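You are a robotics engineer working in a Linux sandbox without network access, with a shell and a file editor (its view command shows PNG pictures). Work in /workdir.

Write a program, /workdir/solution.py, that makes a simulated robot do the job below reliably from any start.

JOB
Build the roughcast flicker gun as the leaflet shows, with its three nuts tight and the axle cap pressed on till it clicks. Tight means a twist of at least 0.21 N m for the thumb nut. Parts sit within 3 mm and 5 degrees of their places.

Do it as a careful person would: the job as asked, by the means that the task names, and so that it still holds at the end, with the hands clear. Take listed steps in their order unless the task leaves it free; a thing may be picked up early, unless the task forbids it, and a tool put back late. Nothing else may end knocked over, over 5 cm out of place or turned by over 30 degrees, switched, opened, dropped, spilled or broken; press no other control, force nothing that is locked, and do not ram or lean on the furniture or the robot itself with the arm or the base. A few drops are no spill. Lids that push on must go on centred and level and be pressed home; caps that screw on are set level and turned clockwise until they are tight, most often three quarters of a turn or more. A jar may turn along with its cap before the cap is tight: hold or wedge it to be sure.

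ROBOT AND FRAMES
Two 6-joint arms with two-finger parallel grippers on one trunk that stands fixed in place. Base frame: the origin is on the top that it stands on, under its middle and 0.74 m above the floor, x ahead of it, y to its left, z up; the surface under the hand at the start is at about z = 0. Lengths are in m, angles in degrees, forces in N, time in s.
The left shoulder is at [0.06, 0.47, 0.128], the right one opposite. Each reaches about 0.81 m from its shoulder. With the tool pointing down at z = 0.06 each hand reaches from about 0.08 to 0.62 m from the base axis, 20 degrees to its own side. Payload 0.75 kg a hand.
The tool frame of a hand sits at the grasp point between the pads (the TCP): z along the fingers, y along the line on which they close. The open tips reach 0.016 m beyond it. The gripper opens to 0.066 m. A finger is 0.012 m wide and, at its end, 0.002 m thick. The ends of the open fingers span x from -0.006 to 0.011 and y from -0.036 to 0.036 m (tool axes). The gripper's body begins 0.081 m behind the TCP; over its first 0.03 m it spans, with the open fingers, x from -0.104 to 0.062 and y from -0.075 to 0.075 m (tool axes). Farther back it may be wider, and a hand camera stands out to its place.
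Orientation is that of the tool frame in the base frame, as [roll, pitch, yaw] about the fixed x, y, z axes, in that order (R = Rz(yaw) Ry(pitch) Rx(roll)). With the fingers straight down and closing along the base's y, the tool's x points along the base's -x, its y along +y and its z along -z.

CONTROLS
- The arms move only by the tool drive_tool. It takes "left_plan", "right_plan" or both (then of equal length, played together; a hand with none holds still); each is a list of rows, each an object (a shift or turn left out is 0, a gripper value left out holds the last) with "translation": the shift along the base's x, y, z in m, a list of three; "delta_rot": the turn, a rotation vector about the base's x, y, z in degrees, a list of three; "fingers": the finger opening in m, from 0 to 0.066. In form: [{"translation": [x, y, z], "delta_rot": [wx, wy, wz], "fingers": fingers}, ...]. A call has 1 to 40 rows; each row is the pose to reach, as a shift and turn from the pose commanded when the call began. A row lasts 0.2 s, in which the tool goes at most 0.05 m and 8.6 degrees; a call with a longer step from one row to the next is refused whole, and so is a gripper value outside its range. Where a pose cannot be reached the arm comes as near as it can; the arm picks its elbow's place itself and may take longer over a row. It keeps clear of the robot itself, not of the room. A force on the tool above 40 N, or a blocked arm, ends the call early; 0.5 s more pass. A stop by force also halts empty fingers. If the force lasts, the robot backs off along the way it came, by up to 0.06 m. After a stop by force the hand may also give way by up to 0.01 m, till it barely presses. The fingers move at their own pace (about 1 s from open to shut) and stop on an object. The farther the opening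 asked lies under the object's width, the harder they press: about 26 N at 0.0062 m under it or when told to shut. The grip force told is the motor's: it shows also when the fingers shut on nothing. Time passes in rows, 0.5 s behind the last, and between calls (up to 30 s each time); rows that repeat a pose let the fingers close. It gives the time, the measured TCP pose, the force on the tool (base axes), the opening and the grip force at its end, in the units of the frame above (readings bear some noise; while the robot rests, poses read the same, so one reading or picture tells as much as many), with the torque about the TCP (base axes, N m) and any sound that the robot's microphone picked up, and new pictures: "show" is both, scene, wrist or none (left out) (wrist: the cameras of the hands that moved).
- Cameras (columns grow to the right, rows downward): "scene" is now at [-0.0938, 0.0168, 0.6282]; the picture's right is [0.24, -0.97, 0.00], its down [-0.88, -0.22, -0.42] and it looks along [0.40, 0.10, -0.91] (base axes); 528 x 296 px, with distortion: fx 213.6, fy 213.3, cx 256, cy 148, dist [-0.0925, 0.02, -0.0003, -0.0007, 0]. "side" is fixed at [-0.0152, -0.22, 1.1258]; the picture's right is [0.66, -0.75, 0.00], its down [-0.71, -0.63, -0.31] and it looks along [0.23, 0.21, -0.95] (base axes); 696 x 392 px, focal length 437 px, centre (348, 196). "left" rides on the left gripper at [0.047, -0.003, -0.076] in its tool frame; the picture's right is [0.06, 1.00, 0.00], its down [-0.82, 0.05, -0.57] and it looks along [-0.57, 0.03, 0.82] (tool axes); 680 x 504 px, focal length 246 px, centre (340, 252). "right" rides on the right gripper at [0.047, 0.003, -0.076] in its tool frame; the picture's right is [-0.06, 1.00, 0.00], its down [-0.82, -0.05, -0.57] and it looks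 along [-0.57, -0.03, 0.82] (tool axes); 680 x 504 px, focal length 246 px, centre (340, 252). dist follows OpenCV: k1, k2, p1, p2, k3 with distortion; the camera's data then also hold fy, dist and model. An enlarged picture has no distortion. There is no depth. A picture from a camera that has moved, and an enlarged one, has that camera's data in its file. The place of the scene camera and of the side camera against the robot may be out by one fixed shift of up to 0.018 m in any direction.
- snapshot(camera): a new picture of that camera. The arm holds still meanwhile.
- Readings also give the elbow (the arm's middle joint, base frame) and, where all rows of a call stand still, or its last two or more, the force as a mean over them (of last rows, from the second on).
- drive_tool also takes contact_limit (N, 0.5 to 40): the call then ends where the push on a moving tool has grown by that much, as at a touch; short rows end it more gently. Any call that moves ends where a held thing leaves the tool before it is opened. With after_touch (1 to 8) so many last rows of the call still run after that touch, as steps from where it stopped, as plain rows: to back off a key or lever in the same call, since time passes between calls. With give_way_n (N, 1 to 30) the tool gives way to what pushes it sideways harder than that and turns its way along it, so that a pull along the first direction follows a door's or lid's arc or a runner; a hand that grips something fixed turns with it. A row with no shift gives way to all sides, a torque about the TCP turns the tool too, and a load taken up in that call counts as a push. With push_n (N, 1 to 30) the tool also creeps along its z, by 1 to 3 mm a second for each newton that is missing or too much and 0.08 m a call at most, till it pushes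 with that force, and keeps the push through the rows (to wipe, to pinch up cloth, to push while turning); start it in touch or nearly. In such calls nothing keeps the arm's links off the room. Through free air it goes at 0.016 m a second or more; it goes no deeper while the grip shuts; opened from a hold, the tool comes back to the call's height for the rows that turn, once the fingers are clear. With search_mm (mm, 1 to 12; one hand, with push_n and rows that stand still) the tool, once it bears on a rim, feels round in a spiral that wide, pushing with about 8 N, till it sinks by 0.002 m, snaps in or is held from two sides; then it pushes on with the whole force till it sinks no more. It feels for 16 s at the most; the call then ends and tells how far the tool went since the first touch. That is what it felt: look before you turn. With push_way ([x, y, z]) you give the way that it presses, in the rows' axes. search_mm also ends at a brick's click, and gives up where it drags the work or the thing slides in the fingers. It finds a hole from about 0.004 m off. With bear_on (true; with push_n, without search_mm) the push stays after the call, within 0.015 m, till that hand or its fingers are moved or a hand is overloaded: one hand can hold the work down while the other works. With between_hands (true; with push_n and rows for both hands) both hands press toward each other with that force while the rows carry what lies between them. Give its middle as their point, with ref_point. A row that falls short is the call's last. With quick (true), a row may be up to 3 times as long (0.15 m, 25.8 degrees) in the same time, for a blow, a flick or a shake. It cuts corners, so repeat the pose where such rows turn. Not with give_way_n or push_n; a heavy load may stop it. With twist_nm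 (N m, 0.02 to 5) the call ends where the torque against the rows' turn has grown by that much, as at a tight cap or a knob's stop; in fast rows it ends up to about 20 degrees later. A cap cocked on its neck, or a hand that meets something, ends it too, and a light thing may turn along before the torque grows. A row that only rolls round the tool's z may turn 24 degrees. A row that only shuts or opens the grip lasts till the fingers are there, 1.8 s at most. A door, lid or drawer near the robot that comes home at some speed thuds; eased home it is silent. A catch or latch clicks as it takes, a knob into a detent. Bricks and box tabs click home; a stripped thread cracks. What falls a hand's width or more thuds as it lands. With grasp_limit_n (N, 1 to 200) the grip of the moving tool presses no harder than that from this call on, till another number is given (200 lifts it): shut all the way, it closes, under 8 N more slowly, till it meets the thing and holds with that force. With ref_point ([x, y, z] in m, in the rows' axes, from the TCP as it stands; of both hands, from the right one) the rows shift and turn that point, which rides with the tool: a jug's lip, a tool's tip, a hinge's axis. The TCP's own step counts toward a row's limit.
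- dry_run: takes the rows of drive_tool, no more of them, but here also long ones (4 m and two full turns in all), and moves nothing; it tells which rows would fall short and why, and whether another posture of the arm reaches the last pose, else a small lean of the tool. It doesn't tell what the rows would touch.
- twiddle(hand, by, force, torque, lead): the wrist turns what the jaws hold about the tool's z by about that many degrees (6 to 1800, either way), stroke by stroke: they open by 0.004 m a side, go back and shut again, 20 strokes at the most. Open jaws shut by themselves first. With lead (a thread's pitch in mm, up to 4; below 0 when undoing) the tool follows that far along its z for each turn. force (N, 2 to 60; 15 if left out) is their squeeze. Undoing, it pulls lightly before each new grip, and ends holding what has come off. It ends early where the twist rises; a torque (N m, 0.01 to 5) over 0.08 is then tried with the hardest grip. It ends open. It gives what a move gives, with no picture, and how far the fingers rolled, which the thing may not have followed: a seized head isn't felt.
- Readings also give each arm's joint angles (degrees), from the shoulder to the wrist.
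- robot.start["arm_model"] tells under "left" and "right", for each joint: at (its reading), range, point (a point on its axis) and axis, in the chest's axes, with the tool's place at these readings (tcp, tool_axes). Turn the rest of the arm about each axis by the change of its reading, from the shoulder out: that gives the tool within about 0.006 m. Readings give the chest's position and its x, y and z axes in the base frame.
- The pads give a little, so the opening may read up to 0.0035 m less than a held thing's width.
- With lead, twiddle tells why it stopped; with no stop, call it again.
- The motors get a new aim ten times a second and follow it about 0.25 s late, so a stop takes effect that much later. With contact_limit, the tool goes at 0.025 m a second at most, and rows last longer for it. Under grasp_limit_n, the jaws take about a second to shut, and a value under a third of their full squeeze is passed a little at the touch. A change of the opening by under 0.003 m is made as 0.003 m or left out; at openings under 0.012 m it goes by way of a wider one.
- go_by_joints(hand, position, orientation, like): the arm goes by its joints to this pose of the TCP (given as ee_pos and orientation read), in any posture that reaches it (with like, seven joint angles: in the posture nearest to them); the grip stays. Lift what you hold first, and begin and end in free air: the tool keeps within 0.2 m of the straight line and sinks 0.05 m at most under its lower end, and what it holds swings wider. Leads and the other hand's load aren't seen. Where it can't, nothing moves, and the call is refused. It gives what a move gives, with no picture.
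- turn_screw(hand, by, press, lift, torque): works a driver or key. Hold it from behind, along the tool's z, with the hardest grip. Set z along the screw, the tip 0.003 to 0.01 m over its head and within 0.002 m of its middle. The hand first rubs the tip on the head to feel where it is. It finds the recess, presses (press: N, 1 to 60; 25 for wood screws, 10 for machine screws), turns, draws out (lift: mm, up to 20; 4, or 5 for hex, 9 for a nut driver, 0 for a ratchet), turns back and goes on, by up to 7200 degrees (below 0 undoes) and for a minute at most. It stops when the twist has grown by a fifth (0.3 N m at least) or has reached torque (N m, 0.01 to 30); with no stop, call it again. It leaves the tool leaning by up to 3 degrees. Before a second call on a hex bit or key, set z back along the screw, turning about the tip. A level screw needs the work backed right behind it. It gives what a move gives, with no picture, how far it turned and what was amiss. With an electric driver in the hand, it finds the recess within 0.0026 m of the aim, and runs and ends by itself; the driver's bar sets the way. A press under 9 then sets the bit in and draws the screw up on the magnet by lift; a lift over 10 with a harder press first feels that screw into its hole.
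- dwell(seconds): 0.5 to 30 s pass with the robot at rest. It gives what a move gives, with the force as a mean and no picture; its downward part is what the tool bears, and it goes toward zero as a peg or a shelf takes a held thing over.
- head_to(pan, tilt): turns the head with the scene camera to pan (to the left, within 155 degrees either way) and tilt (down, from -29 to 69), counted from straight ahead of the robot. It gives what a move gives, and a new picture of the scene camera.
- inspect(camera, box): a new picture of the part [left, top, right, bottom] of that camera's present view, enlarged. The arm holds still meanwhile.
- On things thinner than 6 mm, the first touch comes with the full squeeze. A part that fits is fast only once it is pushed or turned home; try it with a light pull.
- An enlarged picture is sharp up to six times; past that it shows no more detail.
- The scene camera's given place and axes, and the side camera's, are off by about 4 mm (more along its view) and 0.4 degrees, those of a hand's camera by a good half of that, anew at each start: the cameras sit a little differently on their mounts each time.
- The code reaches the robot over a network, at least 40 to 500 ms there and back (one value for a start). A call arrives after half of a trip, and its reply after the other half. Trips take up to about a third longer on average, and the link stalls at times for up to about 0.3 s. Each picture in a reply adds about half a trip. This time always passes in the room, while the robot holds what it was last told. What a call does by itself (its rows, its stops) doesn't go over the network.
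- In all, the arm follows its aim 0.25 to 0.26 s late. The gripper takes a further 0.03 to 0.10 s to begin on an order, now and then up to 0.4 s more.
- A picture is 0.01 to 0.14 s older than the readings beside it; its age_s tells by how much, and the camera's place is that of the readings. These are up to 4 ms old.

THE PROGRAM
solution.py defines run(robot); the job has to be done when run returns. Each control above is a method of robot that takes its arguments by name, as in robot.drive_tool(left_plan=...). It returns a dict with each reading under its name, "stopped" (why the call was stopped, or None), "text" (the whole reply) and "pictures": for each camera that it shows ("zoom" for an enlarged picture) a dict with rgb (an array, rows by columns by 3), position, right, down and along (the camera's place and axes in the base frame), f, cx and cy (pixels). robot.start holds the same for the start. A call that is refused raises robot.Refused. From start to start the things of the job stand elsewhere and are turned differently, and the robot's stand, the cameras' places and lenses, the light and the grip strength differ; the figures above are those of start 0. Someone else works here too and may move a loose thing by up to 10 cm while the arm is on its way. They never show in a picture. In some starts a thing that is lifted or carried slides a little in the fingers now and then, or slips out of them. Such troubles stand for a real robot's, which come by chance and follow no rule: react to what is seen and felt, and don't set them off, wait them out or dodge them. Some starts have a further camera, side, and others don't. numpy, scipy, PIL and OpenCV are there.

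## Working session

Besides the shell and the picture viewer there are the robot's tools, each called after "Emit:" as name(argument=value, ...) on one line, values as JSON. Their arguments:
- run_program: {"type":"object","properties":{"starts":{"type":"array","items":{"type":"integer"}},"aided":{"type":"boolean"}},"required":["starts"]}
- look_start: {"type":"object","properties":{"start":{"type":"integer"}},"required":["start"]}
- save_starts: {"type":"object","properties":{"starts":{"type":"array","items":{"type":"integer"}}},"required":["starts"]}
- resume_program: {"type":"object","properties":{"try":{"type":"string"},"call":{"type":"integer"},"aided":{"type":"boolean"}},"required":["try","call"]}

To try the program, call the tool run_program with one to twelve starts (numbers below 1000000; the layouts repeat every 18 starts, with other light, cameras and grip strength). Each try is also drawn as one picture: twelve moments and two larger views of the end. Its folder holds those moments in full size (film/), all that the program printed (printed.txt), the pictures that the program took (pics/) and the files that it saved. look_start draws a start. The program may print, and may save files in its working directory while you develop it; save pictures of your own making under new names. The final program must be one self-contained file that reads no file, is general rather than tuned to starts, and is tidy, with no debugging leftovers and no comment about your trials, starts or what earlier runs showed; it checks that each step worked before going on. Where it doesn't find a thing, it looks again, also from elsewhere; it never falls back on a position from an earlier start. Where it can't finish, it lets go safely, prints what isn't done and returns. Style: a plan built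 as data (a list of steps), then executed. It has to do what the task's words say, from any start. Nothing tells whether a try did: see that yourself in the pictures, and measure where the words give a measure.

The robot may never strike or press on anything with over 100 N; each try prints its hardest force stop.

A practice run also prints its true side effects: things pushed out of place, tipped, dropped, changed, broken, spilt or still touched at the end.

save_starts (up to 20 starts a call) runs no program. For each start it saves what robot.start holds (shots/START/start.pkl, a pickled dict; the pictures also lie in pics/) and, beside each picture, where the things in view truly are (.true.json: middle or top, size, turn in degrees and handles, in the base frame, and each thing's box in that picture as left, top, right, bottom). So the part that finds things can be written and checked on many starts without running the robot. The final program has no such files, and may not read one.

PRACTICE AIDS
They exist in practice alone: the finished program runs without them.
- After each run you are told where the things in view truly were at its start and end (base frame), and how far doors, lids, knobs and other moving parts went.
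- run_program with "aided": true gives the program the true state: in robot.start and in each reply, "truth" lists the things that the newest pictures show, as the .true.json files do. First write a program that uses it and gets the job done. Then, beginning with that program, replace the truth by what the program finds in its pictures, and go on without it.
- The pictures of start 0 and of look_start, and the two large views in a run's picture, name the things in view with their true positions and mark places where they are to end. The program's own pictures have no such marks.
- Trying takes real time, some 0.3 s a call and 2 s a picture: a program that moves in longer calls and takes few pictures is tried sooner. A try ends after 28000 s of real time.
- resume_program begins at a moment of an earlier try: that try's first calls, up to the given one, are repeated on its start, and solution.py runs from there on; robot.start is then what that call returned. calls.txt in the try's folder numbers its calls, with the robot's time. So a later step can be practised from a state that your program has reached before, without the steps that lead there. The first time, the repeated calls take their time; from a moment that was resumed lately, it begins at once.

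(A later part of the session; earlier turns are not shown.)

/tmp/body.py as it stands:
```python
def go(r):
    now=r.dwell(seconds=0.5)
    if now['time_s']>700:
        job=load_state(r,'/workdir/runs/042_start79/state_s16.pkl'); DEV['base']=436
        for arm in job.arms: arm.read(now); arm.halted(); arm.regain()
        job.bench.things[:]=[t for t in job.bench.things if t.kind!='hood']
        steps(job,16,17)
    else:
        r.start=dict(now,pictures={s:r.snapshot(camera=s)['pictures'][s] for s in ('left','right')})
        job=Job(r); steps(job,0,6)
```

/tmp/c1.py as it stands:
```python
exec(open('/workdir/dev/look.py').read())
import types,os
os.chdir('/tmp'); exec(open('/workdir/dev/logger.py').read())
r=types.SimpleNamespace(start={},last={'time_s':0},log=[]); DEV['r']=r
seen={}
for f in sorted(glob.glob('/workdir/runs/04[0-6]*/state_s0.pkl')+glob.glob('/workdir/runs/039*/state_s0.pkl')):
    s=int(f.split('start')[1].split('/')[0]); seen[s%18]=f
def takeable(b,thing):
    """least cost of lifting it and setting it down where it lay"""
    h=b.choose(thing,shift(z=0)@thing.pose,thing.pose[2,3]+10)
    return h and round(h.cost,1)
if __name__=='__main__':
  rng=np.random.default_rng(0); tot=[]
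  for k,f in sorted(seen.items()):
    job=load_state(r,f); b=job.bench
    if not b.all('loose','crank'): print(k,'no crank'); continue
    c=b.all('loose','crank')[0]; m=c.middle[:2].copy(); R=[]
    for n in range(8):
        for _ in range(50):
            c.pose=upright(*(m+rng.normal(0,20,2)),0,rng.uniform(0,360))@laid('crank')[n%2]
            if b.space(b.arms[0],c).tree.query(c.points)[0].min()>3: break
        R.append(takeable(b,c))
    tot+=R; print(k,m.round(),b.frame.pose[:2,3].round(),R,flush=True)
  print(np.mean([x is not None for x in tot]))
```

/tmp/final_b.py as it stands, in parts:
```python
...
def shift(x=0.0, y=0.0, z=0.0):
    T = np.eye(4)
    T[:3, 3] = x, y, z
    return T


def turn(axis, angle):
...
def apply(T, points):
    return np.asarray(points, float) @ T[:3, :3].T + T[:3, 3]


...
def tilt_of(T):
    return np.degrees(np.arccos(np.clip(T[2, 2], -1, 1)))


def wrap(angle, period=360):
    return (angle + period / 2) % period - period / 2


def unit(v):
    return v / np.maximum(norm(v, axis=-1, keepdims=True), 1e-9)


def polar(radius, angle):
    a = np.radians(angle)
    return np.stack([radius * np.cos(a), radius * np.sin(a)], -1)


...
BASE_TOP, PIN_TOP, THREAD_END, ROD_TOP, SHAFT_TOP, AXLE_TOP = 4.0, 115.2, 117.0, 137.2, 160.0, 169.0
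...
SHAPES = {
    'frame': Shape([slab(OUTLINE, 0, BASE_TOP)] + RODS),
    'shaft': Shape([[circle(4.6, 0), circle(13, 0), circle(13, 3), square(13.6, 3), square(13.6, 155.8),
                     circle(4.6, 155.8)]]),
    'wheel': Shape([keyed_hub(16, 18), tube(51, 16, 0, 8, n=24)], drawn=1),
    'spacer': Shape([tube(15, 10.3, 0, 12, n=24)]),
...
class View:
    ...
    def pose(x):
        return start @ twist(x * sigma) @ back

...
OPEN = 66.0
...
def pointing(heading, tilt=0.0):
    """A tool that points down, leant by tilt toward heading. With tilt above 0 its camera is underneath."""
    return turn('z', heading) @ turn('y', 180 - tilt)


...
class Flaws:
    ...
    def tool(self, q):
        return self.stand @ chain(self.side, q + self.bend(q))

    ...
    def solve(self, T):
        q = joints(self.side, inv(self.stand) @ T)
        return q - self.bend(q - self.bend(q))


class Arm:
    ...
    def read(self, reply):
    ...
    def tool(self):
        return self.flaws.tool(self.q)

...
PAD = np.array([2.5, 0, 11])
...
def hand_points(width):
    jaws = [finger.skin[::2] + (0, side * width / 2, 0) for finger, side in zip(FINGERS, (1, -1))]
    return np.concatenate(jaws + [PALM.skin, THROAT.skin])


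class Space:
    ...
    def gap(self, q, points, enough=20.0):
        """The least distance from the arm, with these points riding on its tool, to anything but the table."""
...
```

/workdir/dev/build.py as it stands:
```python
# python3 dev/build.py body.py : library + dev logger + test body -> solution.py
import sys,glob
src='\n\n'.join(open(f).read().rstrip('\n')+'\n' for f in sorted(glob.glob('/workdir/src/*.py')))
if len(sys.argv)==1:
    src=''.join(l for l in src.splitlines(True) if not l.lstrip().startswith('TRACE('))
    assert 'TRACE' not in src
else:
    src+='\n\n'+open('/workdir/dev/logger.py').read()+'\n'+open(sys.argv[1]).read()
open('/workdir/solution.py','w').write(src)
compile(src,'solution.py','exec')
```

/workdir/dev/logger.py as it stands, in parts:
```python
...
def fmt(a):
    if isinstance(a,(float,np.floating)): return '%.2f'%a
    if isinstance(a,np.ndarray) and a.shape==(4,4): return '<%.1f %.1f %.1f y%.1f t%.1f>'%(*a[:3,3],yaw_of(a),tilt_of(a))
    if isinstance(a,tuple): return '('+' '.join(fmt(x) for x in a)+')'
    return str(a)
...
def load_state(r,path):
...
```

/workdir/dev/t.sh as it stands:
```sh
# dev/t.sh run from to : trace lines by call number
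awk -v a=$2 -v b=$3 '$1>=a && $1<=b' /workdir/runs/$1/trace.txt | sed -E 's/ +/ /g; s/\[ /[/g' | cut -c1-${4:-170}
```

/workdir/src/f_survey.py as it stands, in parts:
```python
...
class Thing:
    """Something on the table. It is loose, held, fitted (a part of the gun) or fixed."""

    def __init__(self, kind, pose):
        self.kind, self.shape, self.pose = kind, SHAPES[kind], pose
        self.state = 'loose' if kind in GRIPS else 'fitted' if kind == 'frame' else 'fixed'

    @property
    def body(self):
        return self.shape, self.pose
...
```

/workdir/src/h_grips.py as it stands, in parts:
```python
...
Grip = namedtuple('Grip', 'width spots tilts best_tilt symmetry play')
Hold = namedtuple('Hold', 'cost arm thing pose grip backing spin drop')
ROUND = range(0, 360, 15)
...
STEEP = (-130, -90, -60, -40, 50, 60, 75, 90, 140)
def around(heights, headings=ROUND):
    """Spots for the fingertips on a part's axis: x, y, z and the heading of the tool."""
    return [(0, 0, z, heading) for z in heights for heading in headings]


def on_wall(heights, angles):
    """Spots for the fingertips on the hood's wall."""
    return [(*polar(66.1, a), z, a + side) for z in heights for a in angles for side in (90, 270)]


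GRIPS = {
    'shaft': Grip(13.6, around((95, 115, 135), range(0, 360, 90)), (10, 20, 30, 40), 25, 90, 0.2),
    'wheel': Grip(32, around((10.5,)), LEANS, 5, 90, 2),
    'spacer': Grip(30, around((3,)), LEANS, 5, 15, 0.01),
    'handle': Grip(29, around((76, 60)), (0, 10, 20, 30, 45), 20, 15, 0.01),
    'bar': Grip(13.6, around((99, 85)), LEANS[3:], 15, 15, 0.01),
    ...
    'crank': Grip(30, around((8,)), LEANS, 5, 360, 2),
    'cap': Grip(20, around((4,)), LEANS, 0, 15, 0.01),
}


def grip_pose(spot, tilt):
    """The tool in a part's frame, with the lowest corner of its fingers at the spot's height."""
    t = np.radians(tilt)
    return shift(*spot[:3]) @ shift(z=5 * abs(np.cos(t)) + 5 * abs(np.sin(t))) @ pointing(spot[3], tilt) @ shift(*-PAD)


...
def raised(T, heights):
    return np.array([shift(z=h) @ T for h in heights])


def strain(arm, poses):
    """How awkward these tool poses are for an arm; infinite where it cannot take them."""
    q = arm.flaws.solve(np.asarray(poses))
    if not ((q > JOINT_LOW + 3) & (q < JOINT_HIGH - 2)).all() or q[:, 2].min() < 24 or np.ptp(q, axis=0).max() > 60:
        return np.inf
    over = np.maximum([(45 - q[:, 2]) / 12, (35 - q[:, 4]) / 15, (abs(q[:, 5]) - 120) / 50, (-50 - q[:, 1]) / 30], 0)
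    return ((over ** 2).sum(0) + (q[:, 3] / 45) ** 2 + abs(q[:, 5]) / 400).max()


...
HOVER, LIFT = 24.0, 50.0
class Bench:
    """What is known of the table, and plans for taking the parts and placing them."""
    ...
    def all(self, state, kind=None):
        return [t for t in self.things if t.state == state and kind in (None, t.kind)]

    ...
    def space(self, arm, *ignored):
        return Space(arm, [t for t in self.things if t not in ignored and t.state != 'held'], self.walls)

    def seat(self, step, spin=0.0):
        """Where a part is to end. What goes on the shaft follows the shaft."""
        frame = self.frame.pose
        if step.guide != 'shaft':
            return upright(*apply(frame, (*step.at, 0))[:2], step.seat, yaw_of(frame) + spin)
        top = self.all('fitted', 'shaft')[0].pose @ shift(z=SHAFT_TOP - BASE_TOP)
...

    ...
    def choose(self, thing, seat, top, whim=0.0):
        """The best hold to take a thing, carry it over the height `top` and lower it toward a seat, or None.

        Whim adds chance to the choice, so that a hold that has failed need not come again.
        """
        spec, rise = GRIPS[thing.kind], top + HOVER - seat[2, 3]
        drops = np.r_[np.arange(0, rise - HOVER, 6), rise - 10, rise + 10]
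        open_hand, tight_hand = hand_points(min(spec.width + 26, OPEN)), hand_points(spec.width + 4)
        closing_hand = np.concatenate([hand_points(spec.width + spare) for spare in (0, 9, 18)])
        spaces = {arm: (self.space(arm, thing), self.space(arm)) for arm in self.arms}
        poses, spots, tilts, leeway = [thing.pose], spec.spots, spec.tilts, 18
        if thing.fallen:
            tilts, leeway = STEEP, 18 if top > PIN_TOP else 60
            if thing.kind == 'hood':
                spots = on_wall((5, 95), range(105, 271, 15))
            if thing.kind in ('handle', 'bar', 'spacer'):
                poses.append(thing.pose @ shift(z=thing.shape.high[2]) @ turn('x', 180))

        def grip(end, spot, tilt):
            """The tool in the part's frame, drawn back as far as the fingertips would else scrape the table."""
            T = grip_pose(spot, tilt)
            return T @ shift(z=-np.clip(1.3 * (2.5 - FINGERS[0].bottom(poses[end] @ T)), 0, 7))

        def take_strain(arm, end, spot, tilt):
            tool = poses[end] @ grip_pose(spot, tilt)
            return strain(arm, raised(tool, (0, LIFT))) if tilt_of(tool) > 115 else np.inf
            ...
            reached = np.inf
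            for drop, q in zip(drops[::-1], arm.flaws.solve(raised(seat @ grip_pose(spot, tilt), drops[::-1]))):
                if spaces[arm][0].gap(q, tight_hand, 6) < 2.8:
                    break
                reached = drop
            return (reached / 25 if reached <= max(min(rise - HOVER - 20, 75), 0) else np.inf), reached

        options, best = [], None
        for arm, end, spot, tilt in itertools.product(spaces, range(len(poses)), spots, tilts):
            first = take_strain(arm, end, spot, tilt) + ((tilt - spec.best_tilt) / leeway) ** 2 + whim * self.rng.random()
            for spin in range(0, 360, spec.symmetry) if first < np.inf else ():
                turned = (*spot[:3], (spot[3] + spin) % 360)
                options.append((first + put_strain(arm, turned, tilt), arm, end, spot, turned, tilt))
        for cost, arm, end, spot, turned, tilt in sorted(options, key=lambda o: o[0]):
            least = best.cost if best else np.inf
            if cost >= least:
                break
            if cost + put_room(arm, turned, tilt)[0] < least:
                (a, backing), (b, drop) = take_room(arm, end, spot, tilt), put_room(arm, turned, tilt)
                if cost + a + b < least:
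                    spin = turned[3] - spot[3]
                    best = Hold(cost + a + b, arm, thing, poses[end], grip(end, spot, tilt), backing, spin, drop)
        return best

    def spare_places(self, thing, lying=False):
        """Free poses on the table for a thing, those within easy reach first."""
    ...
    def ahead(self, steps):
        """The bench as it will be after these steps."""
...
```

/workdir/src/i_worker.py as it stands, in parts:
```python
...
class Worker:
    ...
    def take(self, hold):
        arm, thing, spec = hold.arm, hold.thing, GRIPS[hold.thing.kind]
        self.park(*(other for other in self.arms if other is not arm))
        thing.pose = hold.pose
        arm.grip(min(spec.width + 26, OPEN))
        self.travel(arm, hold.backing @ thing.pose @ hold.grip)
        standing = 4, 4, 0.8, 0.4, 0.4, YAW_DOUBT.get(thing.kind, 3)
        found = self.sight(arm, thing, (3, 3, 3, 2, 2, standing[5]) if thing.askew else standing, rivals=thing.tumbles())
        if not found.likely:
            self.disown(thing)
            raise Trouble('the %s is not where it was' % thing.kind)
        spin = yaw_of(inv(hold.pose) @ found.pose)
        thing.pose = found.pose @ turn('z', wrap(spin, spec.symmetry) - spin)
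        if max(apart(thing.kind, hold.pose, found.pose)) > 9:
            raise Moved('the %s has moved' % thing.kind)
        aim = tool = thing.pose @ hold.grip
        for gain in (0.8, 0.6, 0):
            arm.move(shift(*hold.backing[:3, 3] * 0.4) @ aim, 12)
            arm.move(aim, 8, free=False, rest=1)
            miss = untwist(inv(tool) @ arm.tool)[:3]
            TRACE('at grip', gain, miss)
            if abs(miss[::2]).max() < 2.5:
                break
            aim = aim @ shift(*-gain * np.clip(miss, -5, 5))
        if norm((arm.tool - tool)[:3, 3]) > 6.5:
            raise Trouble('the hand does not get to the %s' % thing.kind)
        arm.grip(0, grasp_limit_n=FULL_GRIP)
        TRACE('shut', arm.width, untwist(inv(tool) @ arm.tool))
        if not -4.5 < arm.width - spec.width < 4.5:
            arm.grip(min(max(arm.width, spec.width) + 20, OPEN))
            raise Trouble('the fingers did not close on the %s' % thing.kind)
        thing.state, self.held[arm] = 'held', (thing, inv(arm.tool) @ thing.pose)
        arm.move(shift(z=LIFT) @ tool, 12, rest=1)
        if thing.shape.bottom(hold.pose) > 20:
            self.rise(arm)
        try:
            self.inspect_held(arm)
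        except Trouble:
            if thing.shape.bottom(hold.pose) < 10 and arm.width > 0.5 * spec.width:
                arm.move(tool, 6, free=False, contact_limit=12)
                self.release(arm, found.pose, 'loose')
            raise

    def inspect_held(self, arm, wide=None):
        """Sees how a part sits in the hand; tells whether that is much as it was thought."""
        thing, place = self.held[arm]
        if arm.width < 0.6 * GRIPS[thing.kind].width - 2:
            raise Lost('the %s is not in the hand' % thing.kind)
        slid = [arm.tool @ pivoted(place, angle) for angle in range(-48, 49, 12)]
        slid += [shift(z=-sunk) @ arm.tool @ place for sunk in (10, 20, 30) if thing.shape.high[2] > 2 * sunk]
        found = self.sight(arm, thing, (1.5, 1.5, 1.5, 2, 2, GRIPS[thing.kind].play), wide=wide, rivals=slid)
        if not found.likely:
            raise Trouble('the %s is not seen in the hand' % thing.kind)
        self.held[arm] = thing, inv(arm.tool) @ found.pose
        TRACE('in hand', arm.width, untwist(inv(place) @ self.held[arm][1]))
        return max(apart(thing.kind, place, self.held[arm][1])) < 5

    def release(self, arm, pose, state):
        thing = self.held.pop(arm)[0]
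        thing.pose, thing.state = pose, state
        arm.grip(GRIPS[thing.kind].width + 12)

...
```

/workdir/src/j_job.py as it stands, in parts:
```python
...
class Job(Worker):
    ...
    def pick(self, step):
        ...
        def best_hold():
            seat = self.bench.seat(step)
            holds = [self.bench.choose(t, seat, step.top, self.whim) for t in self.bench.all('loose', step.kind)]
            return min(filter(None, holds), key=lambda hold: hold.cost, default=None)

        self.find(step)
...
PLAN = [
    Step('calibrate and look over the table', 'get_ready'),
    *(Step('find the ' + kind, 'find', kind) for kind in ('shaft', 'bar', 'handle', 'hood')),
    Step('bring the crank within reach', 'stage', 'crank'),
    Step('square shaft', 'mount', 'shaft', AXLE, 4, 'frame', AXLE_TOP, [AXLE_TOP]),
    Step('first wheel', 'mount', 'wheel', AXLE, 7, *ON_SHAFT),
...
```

```bash
cd /workdir && cp -r src /tmp/src_053 && cat > /tmp/ed5.py <<'E'
def sub(f,a,b,n=1):
    s=open('/workdir/src/'+f).read(); assert s.count(a)==n,(f,a,s.count(a)); open('/workdir/src/'+f,'w').write(s.replace(a,b))
H='h_grips.py'
sub(H,"Hold = namedtuple('Hold', 'cost arm thing pose grip backing spin drop')","Spot = namedtuple('Spot', 'x y z heading roll', defaults=[0])\nHold = namedtuple('Hold', 'cost arm thing pose grip width backing spin drop')")
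sub(H,'''    """Spots for the fingertips on a part's axis: x, y, z and the heading of the tool."""
    return [(0, 0, z, heading) for z in heights for heading in headings]
''','''    """Spots for the fingertips on a part's axis."""
    return [Spot(0, 0, z, heading) for z in heights for heading in headings]
''')
sub(H,"return [(*polar(66.1, a), z, a + side) for","return [Spot(*polar(66.1, a), z, a + side) for")
sub(H,'''LEANS, 0, 15, 0.01),
}
''','''LEANS, 0, 15, 0.01),
}
RIGHTING_GRIPS = {
    'hood': [Grip(1.8, on_wall((5, 95), range(105, 271, 15)), (-140, -130, -40, 40, 50, 140), 0, 360, 2)],
    'crank': [Grip(21.8, [Spot(65.6, 0, 26, a) for a in ROUND], STEEP + (-120, 40, 120, 130), 5, 360, 2),
              Grip(7.4, [Spot(35, 0, -1.3, a, 90) for a in ROUND], (-90, 90), 0, 360, 2)],
}
''')
sub(H,'''    t = np.radians(tilt)
    return shift(*spot[:3]) @ shift(z=5 * abs(np.cos(t)) + 5 * abs(np.sin(t))) @ pointing(spot[3], tilt) @ shift(*-PAD)
''','''    pads = shift(spot.x, spot.y, spot.z + abs(polar(5, tilt)).sum())
    return pads @ pointing(spot.heading, tilt) @ turn('z', spot.roll) @ shift(*-PAD)
''')
sub(H,'''        """
        spec, rise = GRIPS[thing.kind], top + HOVER - seat[2, 3]
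''','''        """
        specs = [GRIPS[thing.kind]]
        if thing.fallen:
            specs = [specs[0]._replace(tilts=STEEP)] + (RIGHTING_GRIPS.get(thing.kind, []) if top < PIN_TOP else [])
        return cheapest(self.choose_by(spec, thing, seat, top, whim) for spec in specs)

    def choose_by(self, spec, thing, seat, top, whim):
        rise = top + HOVER - seat[2, 3]
''')
sub(H,'''        poses, spots, tilts, leeway = [thing.pose], spec.spots, spec.tilts, 18
        if thing.fallen:
            tilts, leeway = STEEP, 18 if top > PIN_TOP else 60
            if thing.kind == 'hood':
                spots = on_wall((5, 95), range(105, 271, 15))
            if thing.kind in ('handle', 'bar', 'spacer'):
                poses.append(thing.pose @ shift(z=thing.shape.high[2]) @ turn('x', 180))
''','''        poses, leeway = [thing.pose], 60 if thing.fallen and top < PIN_TOP else 18
        if thing.fallen and thing.kind in ('handle', 'bar', 'spacer'):
            poses.append(thing.pose @ shift(z=thing.shape.high[2]) @ turn('x', 180))
''')
sub(H,"range(len(poses)), spots, tilts)","range(len(poses)), spec.spots, spec.tilts)")
sub(H,"turned = (*spot[:3], (spot[3] + spin) % 360)","turned = spot._replace(heading=spot.heading + spin if spot.x else (spot.heading + spin) % 360)" if False else "turned = spot._replace(heading=(spot.heading + spin) % 360)")
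sub(H,'''                    spin = turned[3] - spot[3]
                    best = Hold(cost + a + b, arm, thing, poses[end], grip(end, spot, tilt), backing, spin, drop)
''','''                    best = Hold(cost + a + b, arm, thing, poses[end], grip(end, spot, tilt), spec.width, backing,
                                turned.heading - spot.heading, drop)
''')
sub(H,'''def strain(''','''def cheapest(holds):
    return min(filter(None, holds), key=lambda hold: hold.cost, default=None)


def strain(''')
W='i_worker.py'
sub(W,"arm.grip(min(spec.width + 26, OPEN))","arm.grip(min(hold.width + 26, OPEN))")
sub(W,"arm.width - spec.width < 4.5","arm.width - hold.width < 4.5")
sub(W,"max(arm.width, spec.width) + 20","max(arm.width, hold.width) + 20")
sub(W,"arm.width > 0.5 * spec.width","arm.width > 0.5 * hold.width")
sub(W,"        thing.pose = hold.pose\n","        thing.pose, thing.girth = hold.pose, hold.width\n")
sub(W,"arm.width < 0.6 * GRIPS[thing.kind].width - 2","arm.width < 0.6 * thing.girth - 2")
sub(W,"arm.grip(GRIPS[thing.kind].width + 12)","arm.grip(thing.girth + 12)")
sub(W,"        arm, thing, spec = hold.arm, hold.thing, GRIPS[hold.thing.kind]\n","        arm, thing = hold.arm, hold.thing\n")
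sub(W,"wrap(spin, spec.symmetry)","wrap(spin, GRIPS[thing.kind].symmetry)")
F='f_survey.py'
sub(F,'''It is loose, held, fitted (a part of the gun) or fixed."""''','''It is loose, held (across its girth), fitted (a part of the gun) or fixed."""''')
sub(F,"self.kind, self.shape, self.pose = kind, SHAPES[kind], pose","self.kind, self.shape, self.pose, self.girth = kind, SHAPES[kind], pose, 0.0")
J='j_job.py'
sub(J,'''            holds = [self.bench.choose(t, seat, step.top, self.whim) for t in self.bench.all('loose', step.kind)]
            return min(filter(None, holds), key=lambda hold: hold.cost, default=None)
''','''            return cheapest(self.bench.choose(t, seat, step.top, self.whim) for t in self.bench.all('loose', step.kind))
''')
E
python3 /tmp/ed5.py; sed -i 's/return h and round(h.cost,1)/return h and (round(h.cost,1),h.width)/' /tmp/c1.py; python3 /tmp/c1.py | sed 's/np.float64//g'
```

```text
0 [442.  10.] [300.  50.] [((3.4), 7.4), ((3.5), 21.8), ((3.0), 7.4), ((5.6), 7.4), ((5.3), 7.4), ((4.3), 7.4), ((3.2), 7.4), ((4.9), 21.8)]
1 [493.  77.] [363.  34.] [((8.8), 7.4), None, None, None, None, None, ((4.7), 7.4), None]
2 [477.  70.] [334.  28.] [((5.5), 21.8), ((2.6), 7.4), ((9.1), 7.4), ((8.5), 7.4), None, ((5.4), 21.8), None, ((5.9), 7.4)]
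3 [492.  27.] [339.  19.] [((4.7), 21.8), ((5.3), 21.8), ((6.4), 21.8), ((2.6), 7.4), ((7.6), 21.8), ((4.0), 7.4), ((3.8), 21.8), ((6.2), 7.4)]
4 [486. -57.] [340.  33.] [((4.5), 21.8), None, ((5.0), 21.8), ((4.9), 7.4), ((6.1), 21.8), ((4.4), 7.4), ((3.6), 21.8), ((2.5), 7.4)]
5 [501.  25.] [357.  39.] [None, None, ((6.5), 7.4), None, None, ((4.1), 21.8), ((5.2), 7.4), None]
6 [498.  -1.] [334.  37.] [((1.2), 21.8), ((3.3), 7.4), ((6.1), 7.4), ((2.6), 7.4), ((2.8), 21.8), ((3.2), 7.4), ((2.9), 7.4), ((2.8), 21.8)]
7 [443.   9.] [278.  34.] [((3.4), 7.4), ((2.9), 7.4), ((5.3), 21.8), ((2.9), 7.4), ((3.5), 7.4), ((5.3), 21.8), None, ((3.5), 21.8)]
8 [498.  60.] [356.  28.] [None, None, None, None, ((6.7), 21.8), None, ((6.2), 7.4), ((6.0), 7.4)]
9 [492.  44.] [346. 139.] [((4.1), 7.4), ((2.8), 7.4), ((5.8), 7.4), ((5.2), 7.4), ((5.4), 21.8), None, ((5.9), 21.8), ((8.3), 7.4)]
10 [460. 201.] [312.  31.] [((2.5), 7.4), ((2.7), 21.8), ((1.9), 21.8), ((2.2), 21.8), ((2.2), 21.8), ((2.5), 7.4), ((2.3), 21.8), ((1.7), 30)]
11 [485. 151.] [309. 133.] [((2.7), 7.4), ((2.7), 7.4), ((2.7), 21.8), ((2.6), 7.4), ((3.3), 7.4), ((2.7), 7.4), ((4.1), 7.4), None]
12 [475.  89.] [318. 137.] [((2.4), 21.8), ((3.2), 21.8), ((2.4), 7.4), ((6.9), 7.4), ((3.4), 21.8), ((3.3), 7.4), ((3.5), 21.8), ((2.9), 7.4)]
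13 [586. 281.] [372.  36.] [((2.6), 7.4), ((2.5), 30), ((2.2), 21.8), ((2.2), 21.8), ((3.6), 7.4), ((3.2), 7.4), ((2.5), 21.8), ((3.0), 7.4)]
14 [487.  50.] [346.  28.] [((6.4), 7.4), None, ((2.0), 21.8), ((6.8), 7.4), ((5.1), 21.8), ((5.3), 7.4), ((3.3), 7.4), ((3.7), 7.4)]
15 [488. -11.] [341.  33.] [((1.9), 21.8), ((2.2), 30), ((3.2), 7.4), ((3.3), 7.4), ((7.1), 21.8), ((8.3), 21.8), ((3.9), 7.4), ((4.4), 21.8)]
16 [469. -56.] [333.  26.] [((1.6), 21.8), ((2.1), 21.8), ((2.9), 7.4), ((2.4), 7.4), ((2.7), 21.8), ((2.7), 7.4), ((2.3), 21.8), ((5.9), 30)]
17 [473.  77.] [331.  35.] [((4.7), 7.4), ((4.3), 7.4), ((4.6), 7.4), ((4.8), 7.4), ((5.3), 7.4), ((4.1), 7.4), ((4.7), 21.8), ((4.6), 21.8)]
0.8402777777777778
```

```bash
cd /workdir && python3 dev/build.py /tmp/body.py
```

```text
(no output)
```

Emit:
resume_program(try="048_start105", call=127, aided=true)

```text
start 105: the program ran to its end; ended at 402 s after 99 calls; force stops 0; side effects: none; picture: runs/054_start105/film.png
truly, at the start (base frame, m): flicker gun frame middle [0.341, 0.043, 0.085], turned -84.0 degrees; square shaft middle [0.315, 0.46, 0.092], turned -90.0 degrees; spring comb wheel middle [0.262, 0.242, 0.009], turned -91.0 degrees; nylon spacer middle [0.47, -0.399, 0.006], turned -111.0 degrees; spring comb wheel middle [0.065, 0.315, 0.009], turned 92.0 degrees; nylon spacer middle [0.148, -0.144, 0.006], turned 126.0 degrees; spring comb wheel middle [0.254, -0.14, 0.009], turned -82.0 degrees; nylon spacer middle [0.098, -0.275, 0.006], turned 105.0 degrees; spring comb wheel middle [0.316, -0.457, 0.009], turned -5.0 degrees; flicker bar middle [0.38, 0.46, 0.07], turned -90.0 degrees; wooden carrying handle middle [0.563, 0.36, 0.056], turned -178.0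 degrees; curved hood middle [0.426, -0.259, 0.056], turned -97.0 degrees; upper side plate middle [0.423, 0.281, 0.013], turned -91.0 degrees; crank middle [0.485, -0.007, 0.025], turned -90.0 degrees; thumb nut middle [0.192, 0.085, 0.007], turned -107.0 degrees; thumb nut middle [0.166, 0.218, 0.007], turned 22.0 degrees
truly, at the end (base frame, m): flicker gun frame middle [0.341, 0.043, 0.085], turned -84.0 degrees; square shaft middle [0.338, 0.038, 0.082], turned -174.0 degrees; spring comb wheel middle [0.262, 0.242, 0.009], turned -91.0 degrees; nylon spacer middle [0.47, -0.399, 0.006], turned -111.0 degrees; spring comb wheel middle [0.065, 0.315, 0.009], turned 92.0 degrees; nylon spacer middle [0.148, -0.144, 0.006], turned 126.0 degrees; spring comb wheel middle [0.254, -0.14, 0.009], turned -82.0 degrees; nylon spacer middle [0.098, -0.275, 0.006], turned 105.0 degrees; spring comb wheel middle [0.316, -0.457, 0.009], turned -5.0 degrees; flicker bar middle [0.38, 0.46, 0.07], turned -90.0 degrees; wooden carrying handle middle [0.563, 0.36, 0.056], turned -178.0 degrees; curved hood middle [0.426, -0.259, 0.056], turned -97.0 degrees; upper side plate middle [0.423, 0.281, 0.013], turned -91.0 degrees; crank middle [0.459, 0.008, 0.013], turned -72.0 degrees; thumb nut middle [0.192, 0.085, 0.007], turned -107.0 degrees; thumb nut middle [0.166, 0.218, 0.007], turned 22.0 degrees
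DONE
wall 252 cpu 173 calls 99
```

```bash
cd /workdir; dev/t.sh 054_start105 0 9999 200 | sed -n 2,50p
```

```text
74 330s STATE s0 74
74 330s STATE s1 74
74 330s STATE s2 74
74 330s STATE s3 74
74 330s STATE s4 74
74 330s detour crank inf None
74 330s STATE s5 74
74 330s == square shaft left 0.30 <318.1 455.4 14.0 y-0.8 t0.0> <-3.3 0.0 132.6 y0.0 t150.0> 0 0.00
79 366s sight#2 shaft <316.6 454.7 14.3 y-0.1 t0.1> d [-1.5 -0.6 0.3 0.1 -0.1 0.7] m 0.76/0.68 seen 0.92
81 370s at grip 0.80 [1.05 3.09 0.76]
82 372s shut 13.70 [1.41 3. 1.81 -0.61 0.34 -0.71]
85 373s sight#3 shaft <318.3 453.8 65.5 y-1.4 t0.9> d [1.7 2.2 0.4 -0.3 -0.9 -0. ] m 0.76/0.71 seen 0.90
85 373s in hand 13.70 [1.61 2.17 0.26 -0.27 -0.91 -0.01]
86 373s sight#4 frame <339.4 32.2 -0.1 y-84.3 t0.0> d [-0. 0.2 -0.1 -0. 0. 0. ] m 0.84/0.83 seen 0.96
89 381s sight#5 shaft <309.0 50.9 192.3 y-84.2 t0.4> d [0.2 0.1 -0.1 0.1 0. 0.1] m 0.75/0.63 seen 0.92
89 381s in hand 13.70 [0.03 0.06 -0.08 0.09 0.02 0.06]
90 381s sight#6 frame <339.5 32.1 -0.0 y-84.4 t0.1> d [0.1 0.1 -0. -0.1 0.1 -0.1] m 0.82/0.78 seen 0.52
92 386s above [-3.06 2.22 -0.17 -0.08 0.65 0.42]
93 387s peck [-1.23 2.3 -0.01 0.45 -0.67 0.62] [3.7 -4.9 6.7]
94 389s peck [-1.39 -1.46 -4.06 -0.02 -0.48 0.45] [2.4 -4.5 1.4]
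95 397s down [-2.33 -1.52 -0.03 -0.17 0.59 -0.32] [-3.1 3.3 -1.1] stopped in row 32 (left hand): the force on the tool changed by as much as was asked; the commanded pose now lies on the row's line, a
99 401s sight#7 shaft <339.5 33.0 4.5 y-84.3 t0.2> d [-1.1 -0.1 0.5 -0. -0.2 0.1] m 0.72/0.56 seen 0.76
99 401s seated square shaft (1.43 0.19) 1.28
99 401s STATE s6 99
```

```bash
cd /workdir && cat > /tmp/c2.py <<'E'
__name__='x'
exec(open('/tmp/c1.py').read())
job=load_state(r,'/workdir/runs/054_start105/state_s4.pkl'); b=job.bench
c=b.all('loose','crank')[0]; print(c.pose.round(2), takeable(b,c))
for spec in [GRIPS['crank']._replace(tilts=STEEP)]+RIGHTING_GRIPS['crank']:
  oh=hand_points(spec.width+26)
  for arm in b.arms:
    sp=b.space(arm,c); ev=b.space(arm)
    for s in spec.spots:
        for tilt in spec.tilts:
            tool=c.pose@grip_pose(s,tilt)
            if tilt_of(tool)<115: continue
            st=strain(arm,raised(tool,(0,LIFT)))
            q=arm.flaws.solve(tool)
            if st<np.inf and apply(tool,oh)[:,2].min()>-4: print(spec.width,arm.side,s.heading,tilt,'st %.1f'%st,'gap %.1f own %.1f low %.1f'%(sp.gap(q,oh),ev.gap(q,oh),apply(tool,oh)[:,2].min()),round(tilt_of(tool)),[round(ev.gap(arm.flaws.solve(shift(*unit((0,0,1)-tool[:3,2])*k)@tool),oh),1) for k in (45,65,85,110)])
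E
python3 /tmp/c2.py | sed 's/np.float64//g'
```

```text
[[  0.29   0.01  -0.96 473.85]
 [ -0.96  -0.05  -0.29  39.06]
 [ -0.05   1.    -0.    14.78]
 [  0.     0.     0.     1.  ]] ((8.3), 7.4)
30 left 75 -40 st 2.2 gap -14.1 own -14.1 low -0.6 128 [(0.5), (0.9), (0.5), (1.2)]
30 left 90 -60 st 0.9 gap -6.8 own -6.8 low 7.7 150 [(0.8), (5.9), (18.0), (18.1)]
30 left 90 -40 st 2.0 gap -9.3 own -9.3 low 7.0 130 [(0.4), (1.3), (0.9), (0.5)]
30 left 105 -90 st 0.2 gap 1.1 own 0.9 low 4.0 168 [(1.0), (13.6), 20.0, 20.0]
30 left 105 -60 st 1.0 gap -22.1 own -22.1 low 3.4 148 [(0.9), (0.7), (0.3), (0.6)]
30 left 105 -40 st 2.5 gap 0.3 own 0.3 low 2.7 129 [(1.3), (0.8), (1.4), (0.6)]
30 left 120 -90 st 0.2 gap 0.9 own 0.9 low -2.5 153 [(1.1), (1.7), (0.5), (11.7)]
30 left 120 -60 st 1.5 gap -3.9 own -3.9 low -3.0 140 [(0.4), (0.4), (0.7), (1.9)]
30 left 120 -40 st 3.8 gap 0.5 own 0.5 low -3.7 125 [(0.5), (0.3), (0.4), (0.7)]
30 left 255 50 st 4.5 gap 0.4 own 0.4 low 0.3 137 [(0.7), -inf, -inf, -inf]
30 left 270 50 st 1.4 gap -3.2 own -3.2 low 7.2 140 [(0.7), (0.6), (0.6), (1.0)]
30 left 270 60 st 0.9 gap -7.7 own -7.7 low 7.2 150 [(0.5), (1.0), (5.5), 20.0]
30 left 270 75 st 1.8 gap 0.4 own 0.4 low 7.6 165 [(0.4), (1.6), (3.9), -inf]
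30 left 285 50 st 1.6 gap -15.6 own -15.6 low 2.4 138 [(0.8), (1.1), (1.9), (2.0)]
30 left 285 60 st 1.0 gap -24.5 own -24.5 low 2.4 148 [(0.9), (1.0), (0.7), (13.4)]
30 left 285 75 st 0.4 gap 0.8 own 0.8 low 2.8 161 [(0.9), (2.4), (1.2), (17.3)]
30 left 285 90 st 0.3 gap 0.5 own 0.3 low 3.5 168 [(0.8), (4.1), (19.7), 20.0]
30 left 300 90 st 0.5 gap 0.7 own 0.7 low -3.4 153 [(1.2), (0.6), (1.1), (8.1)]
30 right 75 -60 st 0.1 gap 0.7 own 0.7 low 0.1 145 [(0.8), (0.6), (6.3), (8.7)]
30 right 75 -40 st 3.5 gap -2.7 own -2.7 low -0.6 128 [(0.5), (0.9), (0.5), (1.2)]
30 right 90 -60 st 0.3 gap 0.5 own 0.5 low 7.7 150 [(0.8), (5.9), (18.0), (18.1)]
30 right 90 -40 st 2.0 gap -8.1 own -8.1 low 7.0 130 [(0.4), (1.3), (0.9), (0.5)]
30 right 105 -60 st 3.4 gap -16.4 own -16.4 low 3.4 148 [(0.9), (0.7), (0.3), (0.6)]
30 right 105 -40 st 1.9 gap -7.2 own -7.2 low 2.7 129 [(1.3), (0.8), (1.4), (0.6)]
30 right 120 -40 st 1.9 gap -4.0 own -4.0 low -3.7 125 [(0.5), (0.3), (0.4), (0.7)]
30 right 255 50 st 1.4 gap 0.4 own 0.4 low 0.3 137 [(0.7), (0.9), (0.8), (1.4)]
30 right 255 60 st 0.4 gap 0.4 own 0.4 low 0.3 145 [(0.5), (1.8), (6.0), (7.8)]
30 right 255 75 st 0.7 gap 0.5 own 0.5 low 0.7 157 [(0.5), (3.0), (8.9), (19.0)]
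30 right 270 50 st 1.0 gap -5.1 own -5.1 low 7.2 140 [(0.7), (0.6), (0.6), (1.0)]
30 right 270 60 st 0.6 gap 0.1 own 0.1 low 7.2 150 [(0.5), (1.0), (5.5), 20.0]
30 right 285 50 st 1.2 gap -29.3 own -29.3 low 2.4 138 [(0.8), (1.1), (1.9), (2.0)]
30 right 285 60 st 2.5 gap -20.2 own -20.2 low 2.4 148 [(0.9), (1.0), (0.7), (13.4)]
21.8 left 105 -60 st 1.1 gap -1.3 own -1.3 low 1.0 148 [(0.7), (0.3), (0.7), (2.2)]
21.8 left 105 -40 st 2.0 gap -31.2 own -31.2 low 0.3 129 [(0.3), (0.3), (1.1), (1.9)]
21.8 left 120 -90 st 0.2 gap 0.9 own 0.9 low -3.9 153 [(1.2), (3.8), (8.8), (16.1)]
21.8 left 285 50 st 1.4 gap -2.3 own -2.3 low -0.0 138 [(0.8), (0.3), (0.7), (0.9)]
21.8 left 285 60 st 1.0 gap -0.1 own -0.1 low -0.0 148 [(0.6), (0.5), (0.8), (2.2)]
21.8 left 285 75 st 2.9 gap -0.4 own -0.4 low 0.4 161 [(0.7), (0.5), (0.9), (6.4)]
21.8 right 75 -90 st 0.3 gap 1.8 own 1.8 low -1.2 162 [20.0, 20.0, 20.0, 20.0]
21.8 right 75 -60 st 0.5 gap 13.7 own 13.4 low -1.9 145 [20.0, 20.0, 20.0, 20.0]
21.8 right 75 -40 st 6.4 gap 1.8 own 1.8 low -2.6 128 [(0.8), (1.5), (8.4), 20.0]
21.8 right 90 -60 st 0.4 gap 1.0 own 1.0 low 4.6 150 [(10.5), (14.5), 20.0, 20.0]
21.8 right 90 -40 st 3.1 gap 0.6 own 0.6 low 3.9 130 [(0.8), (1.1), (1.6), (15.2)]
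21.8 right 105 -60 st 0.7 gap 0.6 own 0.6 low 1.0 148 [(0.7), (0.3), (0.7), (2.2)]
21.8 right 105 -40 st 2.5 gap -19.0 own -19.0 low 0.3 129 [(0.3), (0.3), (1.1), (1.9)]
21.8 right 255 50 st 3.1 gap -1.6 own -1.6 low -1.7 137 [(4.6), (10.4), (11.3), (12.6)]
21.8 right 255 60 st 1.0 gap 10.1 own 10.1 low -1.7 145 [20.0, 20.0, 20.0, 20.0]
21.8 right 255 75 st 1.0 gap 13.2 own 13.2 low -1.3 157 [20.0, 20.0, 20.0, 20.0]
21.8 right 255 90 st 1.2 gap 15.6 own 13.5 low -0.6 162 [20.0, 20.0, 20.0, 20.0]
21.8 right 270 50 st 1.4 gap 1.4 own 1.4 low 4.1 140 [(1.2), (0.2), (0.9), (1.2)]
21.8 right 270 60 st 0.6 gap 1.1 own 1.1 low 4.2 150 [(10.0), (5.1), (3.1), (14.7)]
21.8 right 270 75 st 0.6 gap 1.5 own 1.5 low 4.5 165 [(7.5), (13.1), 20.0, 20.0]
21.8 right 285 50 st 1.5 gap 0.5 own 0.5 low -0.0 138 [(0.8), (0.3), (0.7), (0.9)]
21.8 right 285 60 st 0.9 gap 0.5 own 0.5 low -0.0 148 [(0.6), (0.5), (0.8), (2.2)]
21.8 right 285 75 st 1.0 gap 1.0 own 1.0 low 0.4 161 [(0.7), (0.5), (0.9), (6.4)]
7.4 left 120 -90 st 0.2 gap 0.9 own 0.9 low 7.6 153 [(6.7), (11.3), (19.4), 20.0]
7.4 left 135 -90 st 0.9 gap -4.3 own -4.3 low 6.9 138 [(1.9), (6.8), (18.0), (18.3)]
7.4 left 150 -90 st 4.0 gap -7.5 own -7.5 low 5.6 123 [(1.4), (0.5), (1.1), (0.9)]
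7.4 left 300 90 st 0.7 gap 0.5 own 0.5 low 6.9 153 [(0.5), (1.4), (1.2), 20.0]
7.4 left 315 90 st 1.1 gap -7.2 own -7.2 low 6.9 138 [(0.6), (0.6), (3.2), (18.8)]
7.4 right 60 -90 st 1.7 gap 3.0 own 3.0 low 6.8 147 [(18.7), 20.0, 20.0, 20.0]
7.4 right 225 90 st 1.5 gap 0.5 own 0.5 low 6.8 132 [(7.3), (13.1), 20.0, 20.0]
7.4 right 240 90 st 1.9 gap 6.0 own 5.7 low 7.4 147 [20.0, 20.0, 20.0, 20.0]
```

```bash
cd /workdir && cat > /tmp/c3.py <<'E'
__name__='x'
exec(open('/tmp/c1.py').read())
job=load_state(r,'/workdir/runs/054_start105/state_s4.pkl'); b=job.bench
c=b.all('loose','crank')[0]
k=next(k for k,s in enumerate(PLAN) if s.kind=='crank' and s.action=='mount'); step=PLAN[k]
later=b.ahead([s for s in PLAN[:k] if s.action=='mount']); feet=b.spare_places(c); print([fmt(f) for f in feet[:4]])
for place in b.spare_places(c,True)[:60:2]:
    d=Thing('crank',place); then=Bench(b.arms,[t for t in later.things if t is not c]+[d],b.walls)
    t0=time.time()
    R=[then.choose(d,then.seat(step),step.top)]+[then.choose(d,f,10) for f in feet[:2]]+[b.choose(c,place,place[2,3]+10)]
    print(fmt(place),place[:2,2].round(1),place[2,1].round(),[h and (round(h.cost,1),h.width,h.arm.side) for h in R],'%.1f'%(time.time()-t0),flush=True)
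E
python3 /tmp/c3.py | sed 's/np.float64//g'
```

```text
['<120.0 40.0 0.0 y95.7 t0.0>', '<120.0 0.0 0.0 y-84.3 t0.0>', '<120.0 0.0 0.0 y95.7 t0.0>', '<120.0 -40.0 0.0 y95.7 t0.0>']
<188.0 27.9 15.0 y-170.7 t90.0> [ 0.1 -1. ] -1.0 [None, None, None, None] 2.5
<92.1 68.0 15.0 y-80.7 t90.0> [1.  0.1] -1.0 [None, None, None, None] 2.5
<98.2 -33.0 15.0 y92.1 t90.0> [1.  0.1] 1.0 [None, None, None, None] 1.8
<120.1 119.6 15.0 y-125.7 t90.0> [ 0.8 -0.6] -1.0 [None, None, None, None] 2.2
<121.2 -7.9 15.0 y47.1 t90.0> [ 0.8 -0.6] 1.0 [None, None, None, None] 1.7
<98.2 47.0 15.0 y92.1 t90.0> [1.  0.1] 1.0 [None, None, None, None] 2.2
<92.1 28.0 15.0 y-80.7 t90.0> [1.  0.1] -1.0 [None, None, None, None] 2.5
<112.1 78.8 15.0 y-42.9 t90.0> [-0.6 -0.8] 1.0 [None, None, None, ((7.6), 7.4, 'right')] 2.0
<98.2 -73.0 15.0 y92.1 t90.0> [1.  0.1] 1.0 [None, None, None, None] 1.7
<147.9 -68.0 15.0 y99.3 t90.0> [-1.  -0.1] -1.0 [((15.0), 30, 'right'), None, None, None] 1.7
<188.0 147.9 15.0 y-170.7 t90.0> [ 0.1 -1. ] -1.0 [None, ((4.7), 21.8, 'left'), None, None] 2.1
<147.9 12.0 15.0 y99.3 t90.0> [-1.  -0.1] -1.0 [None, None, None, None] 2.2
<132.1 68.0 15.0 y-80.7 t90.0> [1.  0.1] -1.0 [None, None, None, None] 2.1
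<120.1 159.6 15.0 y-125.7 t90.0> [ 0.8 -0.6] -1.0 [None, None, None, None] 2.0
<127.9 1.2 15.0 y137.1 t90.0> [0.6 0.8] 1.0 [None, None, None, None] 1.9
<158.8 127.9 15.0 y-132.9 t90.0> [-0.8  0.6] 1.0 [None, None, None, ((7.3), 7.4, 'right')] 1.8
<159.6 39.9 15.0 y144.3 t90.0> [-0.6 -0.8] -1.0 [((11.2), 30, 'left'), None, None, None] 1.6
<98.2 87.0 15.0 y92.1 t90.0> [1.  0.1] 1.0 [None, None, None, None] 2.4
<159.6 -80.1 15.0 y144.3 t90.0> [-0.6 -0.8] -1.0 [((14.7), 30, 'right'), None, None, None] 2.4
<141.8 113.0 15.0 y-87.9 t90.0> [-1.  -0.1] 1.0 [None, None, None, ((7.4), 7.4, 'right')] 2.1
<92.1 188.0 15.0 y-80.7 t90.0> [1.  0.1] -1.0 [((11.6), 30, 'left'), None, None, None] 1.5
<121.2 112.1 15.0 y47.1 t90.0> [ 0.8 -0.6] 1.0 [None, None, None, None] 1.9
<153.0 18.2 15.0 y-177.9 t90.0> [-0.1  1. ] 1.0 [None, None, None, None] 1.9
<212.0 -307.9 15.0 y9.3 t90.0> [-0.1  1. ] -1.0 [((10.8), 30, 'right'), None, None, None] 1.2
<200.4 -279.9 15.0 y-35.7 t90.0> [0.6 0.8] -1.0 [((10.5), 30, 'right'), None, None, None] 1.2
<153.0 -101.8 15.0 y-177.9 t90.0> [-0.1  1. ] 1.0 [None, None, None, ((7.7), 7.4, 'right')] 2.2
<127.9 121.2 15.0 y137.1 t90.0> [0.6 0.8] 1.0 [None, None, None, None] 1.8
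<207.0 -258.2 15.0 y2.1 t90.0> [ 0.1 -1. ] 1.0 [None, None, None, None] 1.4
<120.1 79.6 15.0 y-125.7 t90.0> [ 0.8 -0.6] -1.0 [None, ((4.5), 21.8, 'left'), None, None] 2.2
<119.9 -79.6 15.0 y54.3 t90.0> [-0.8  0.6] -1.0 [None, None, None, None] 2.4
```

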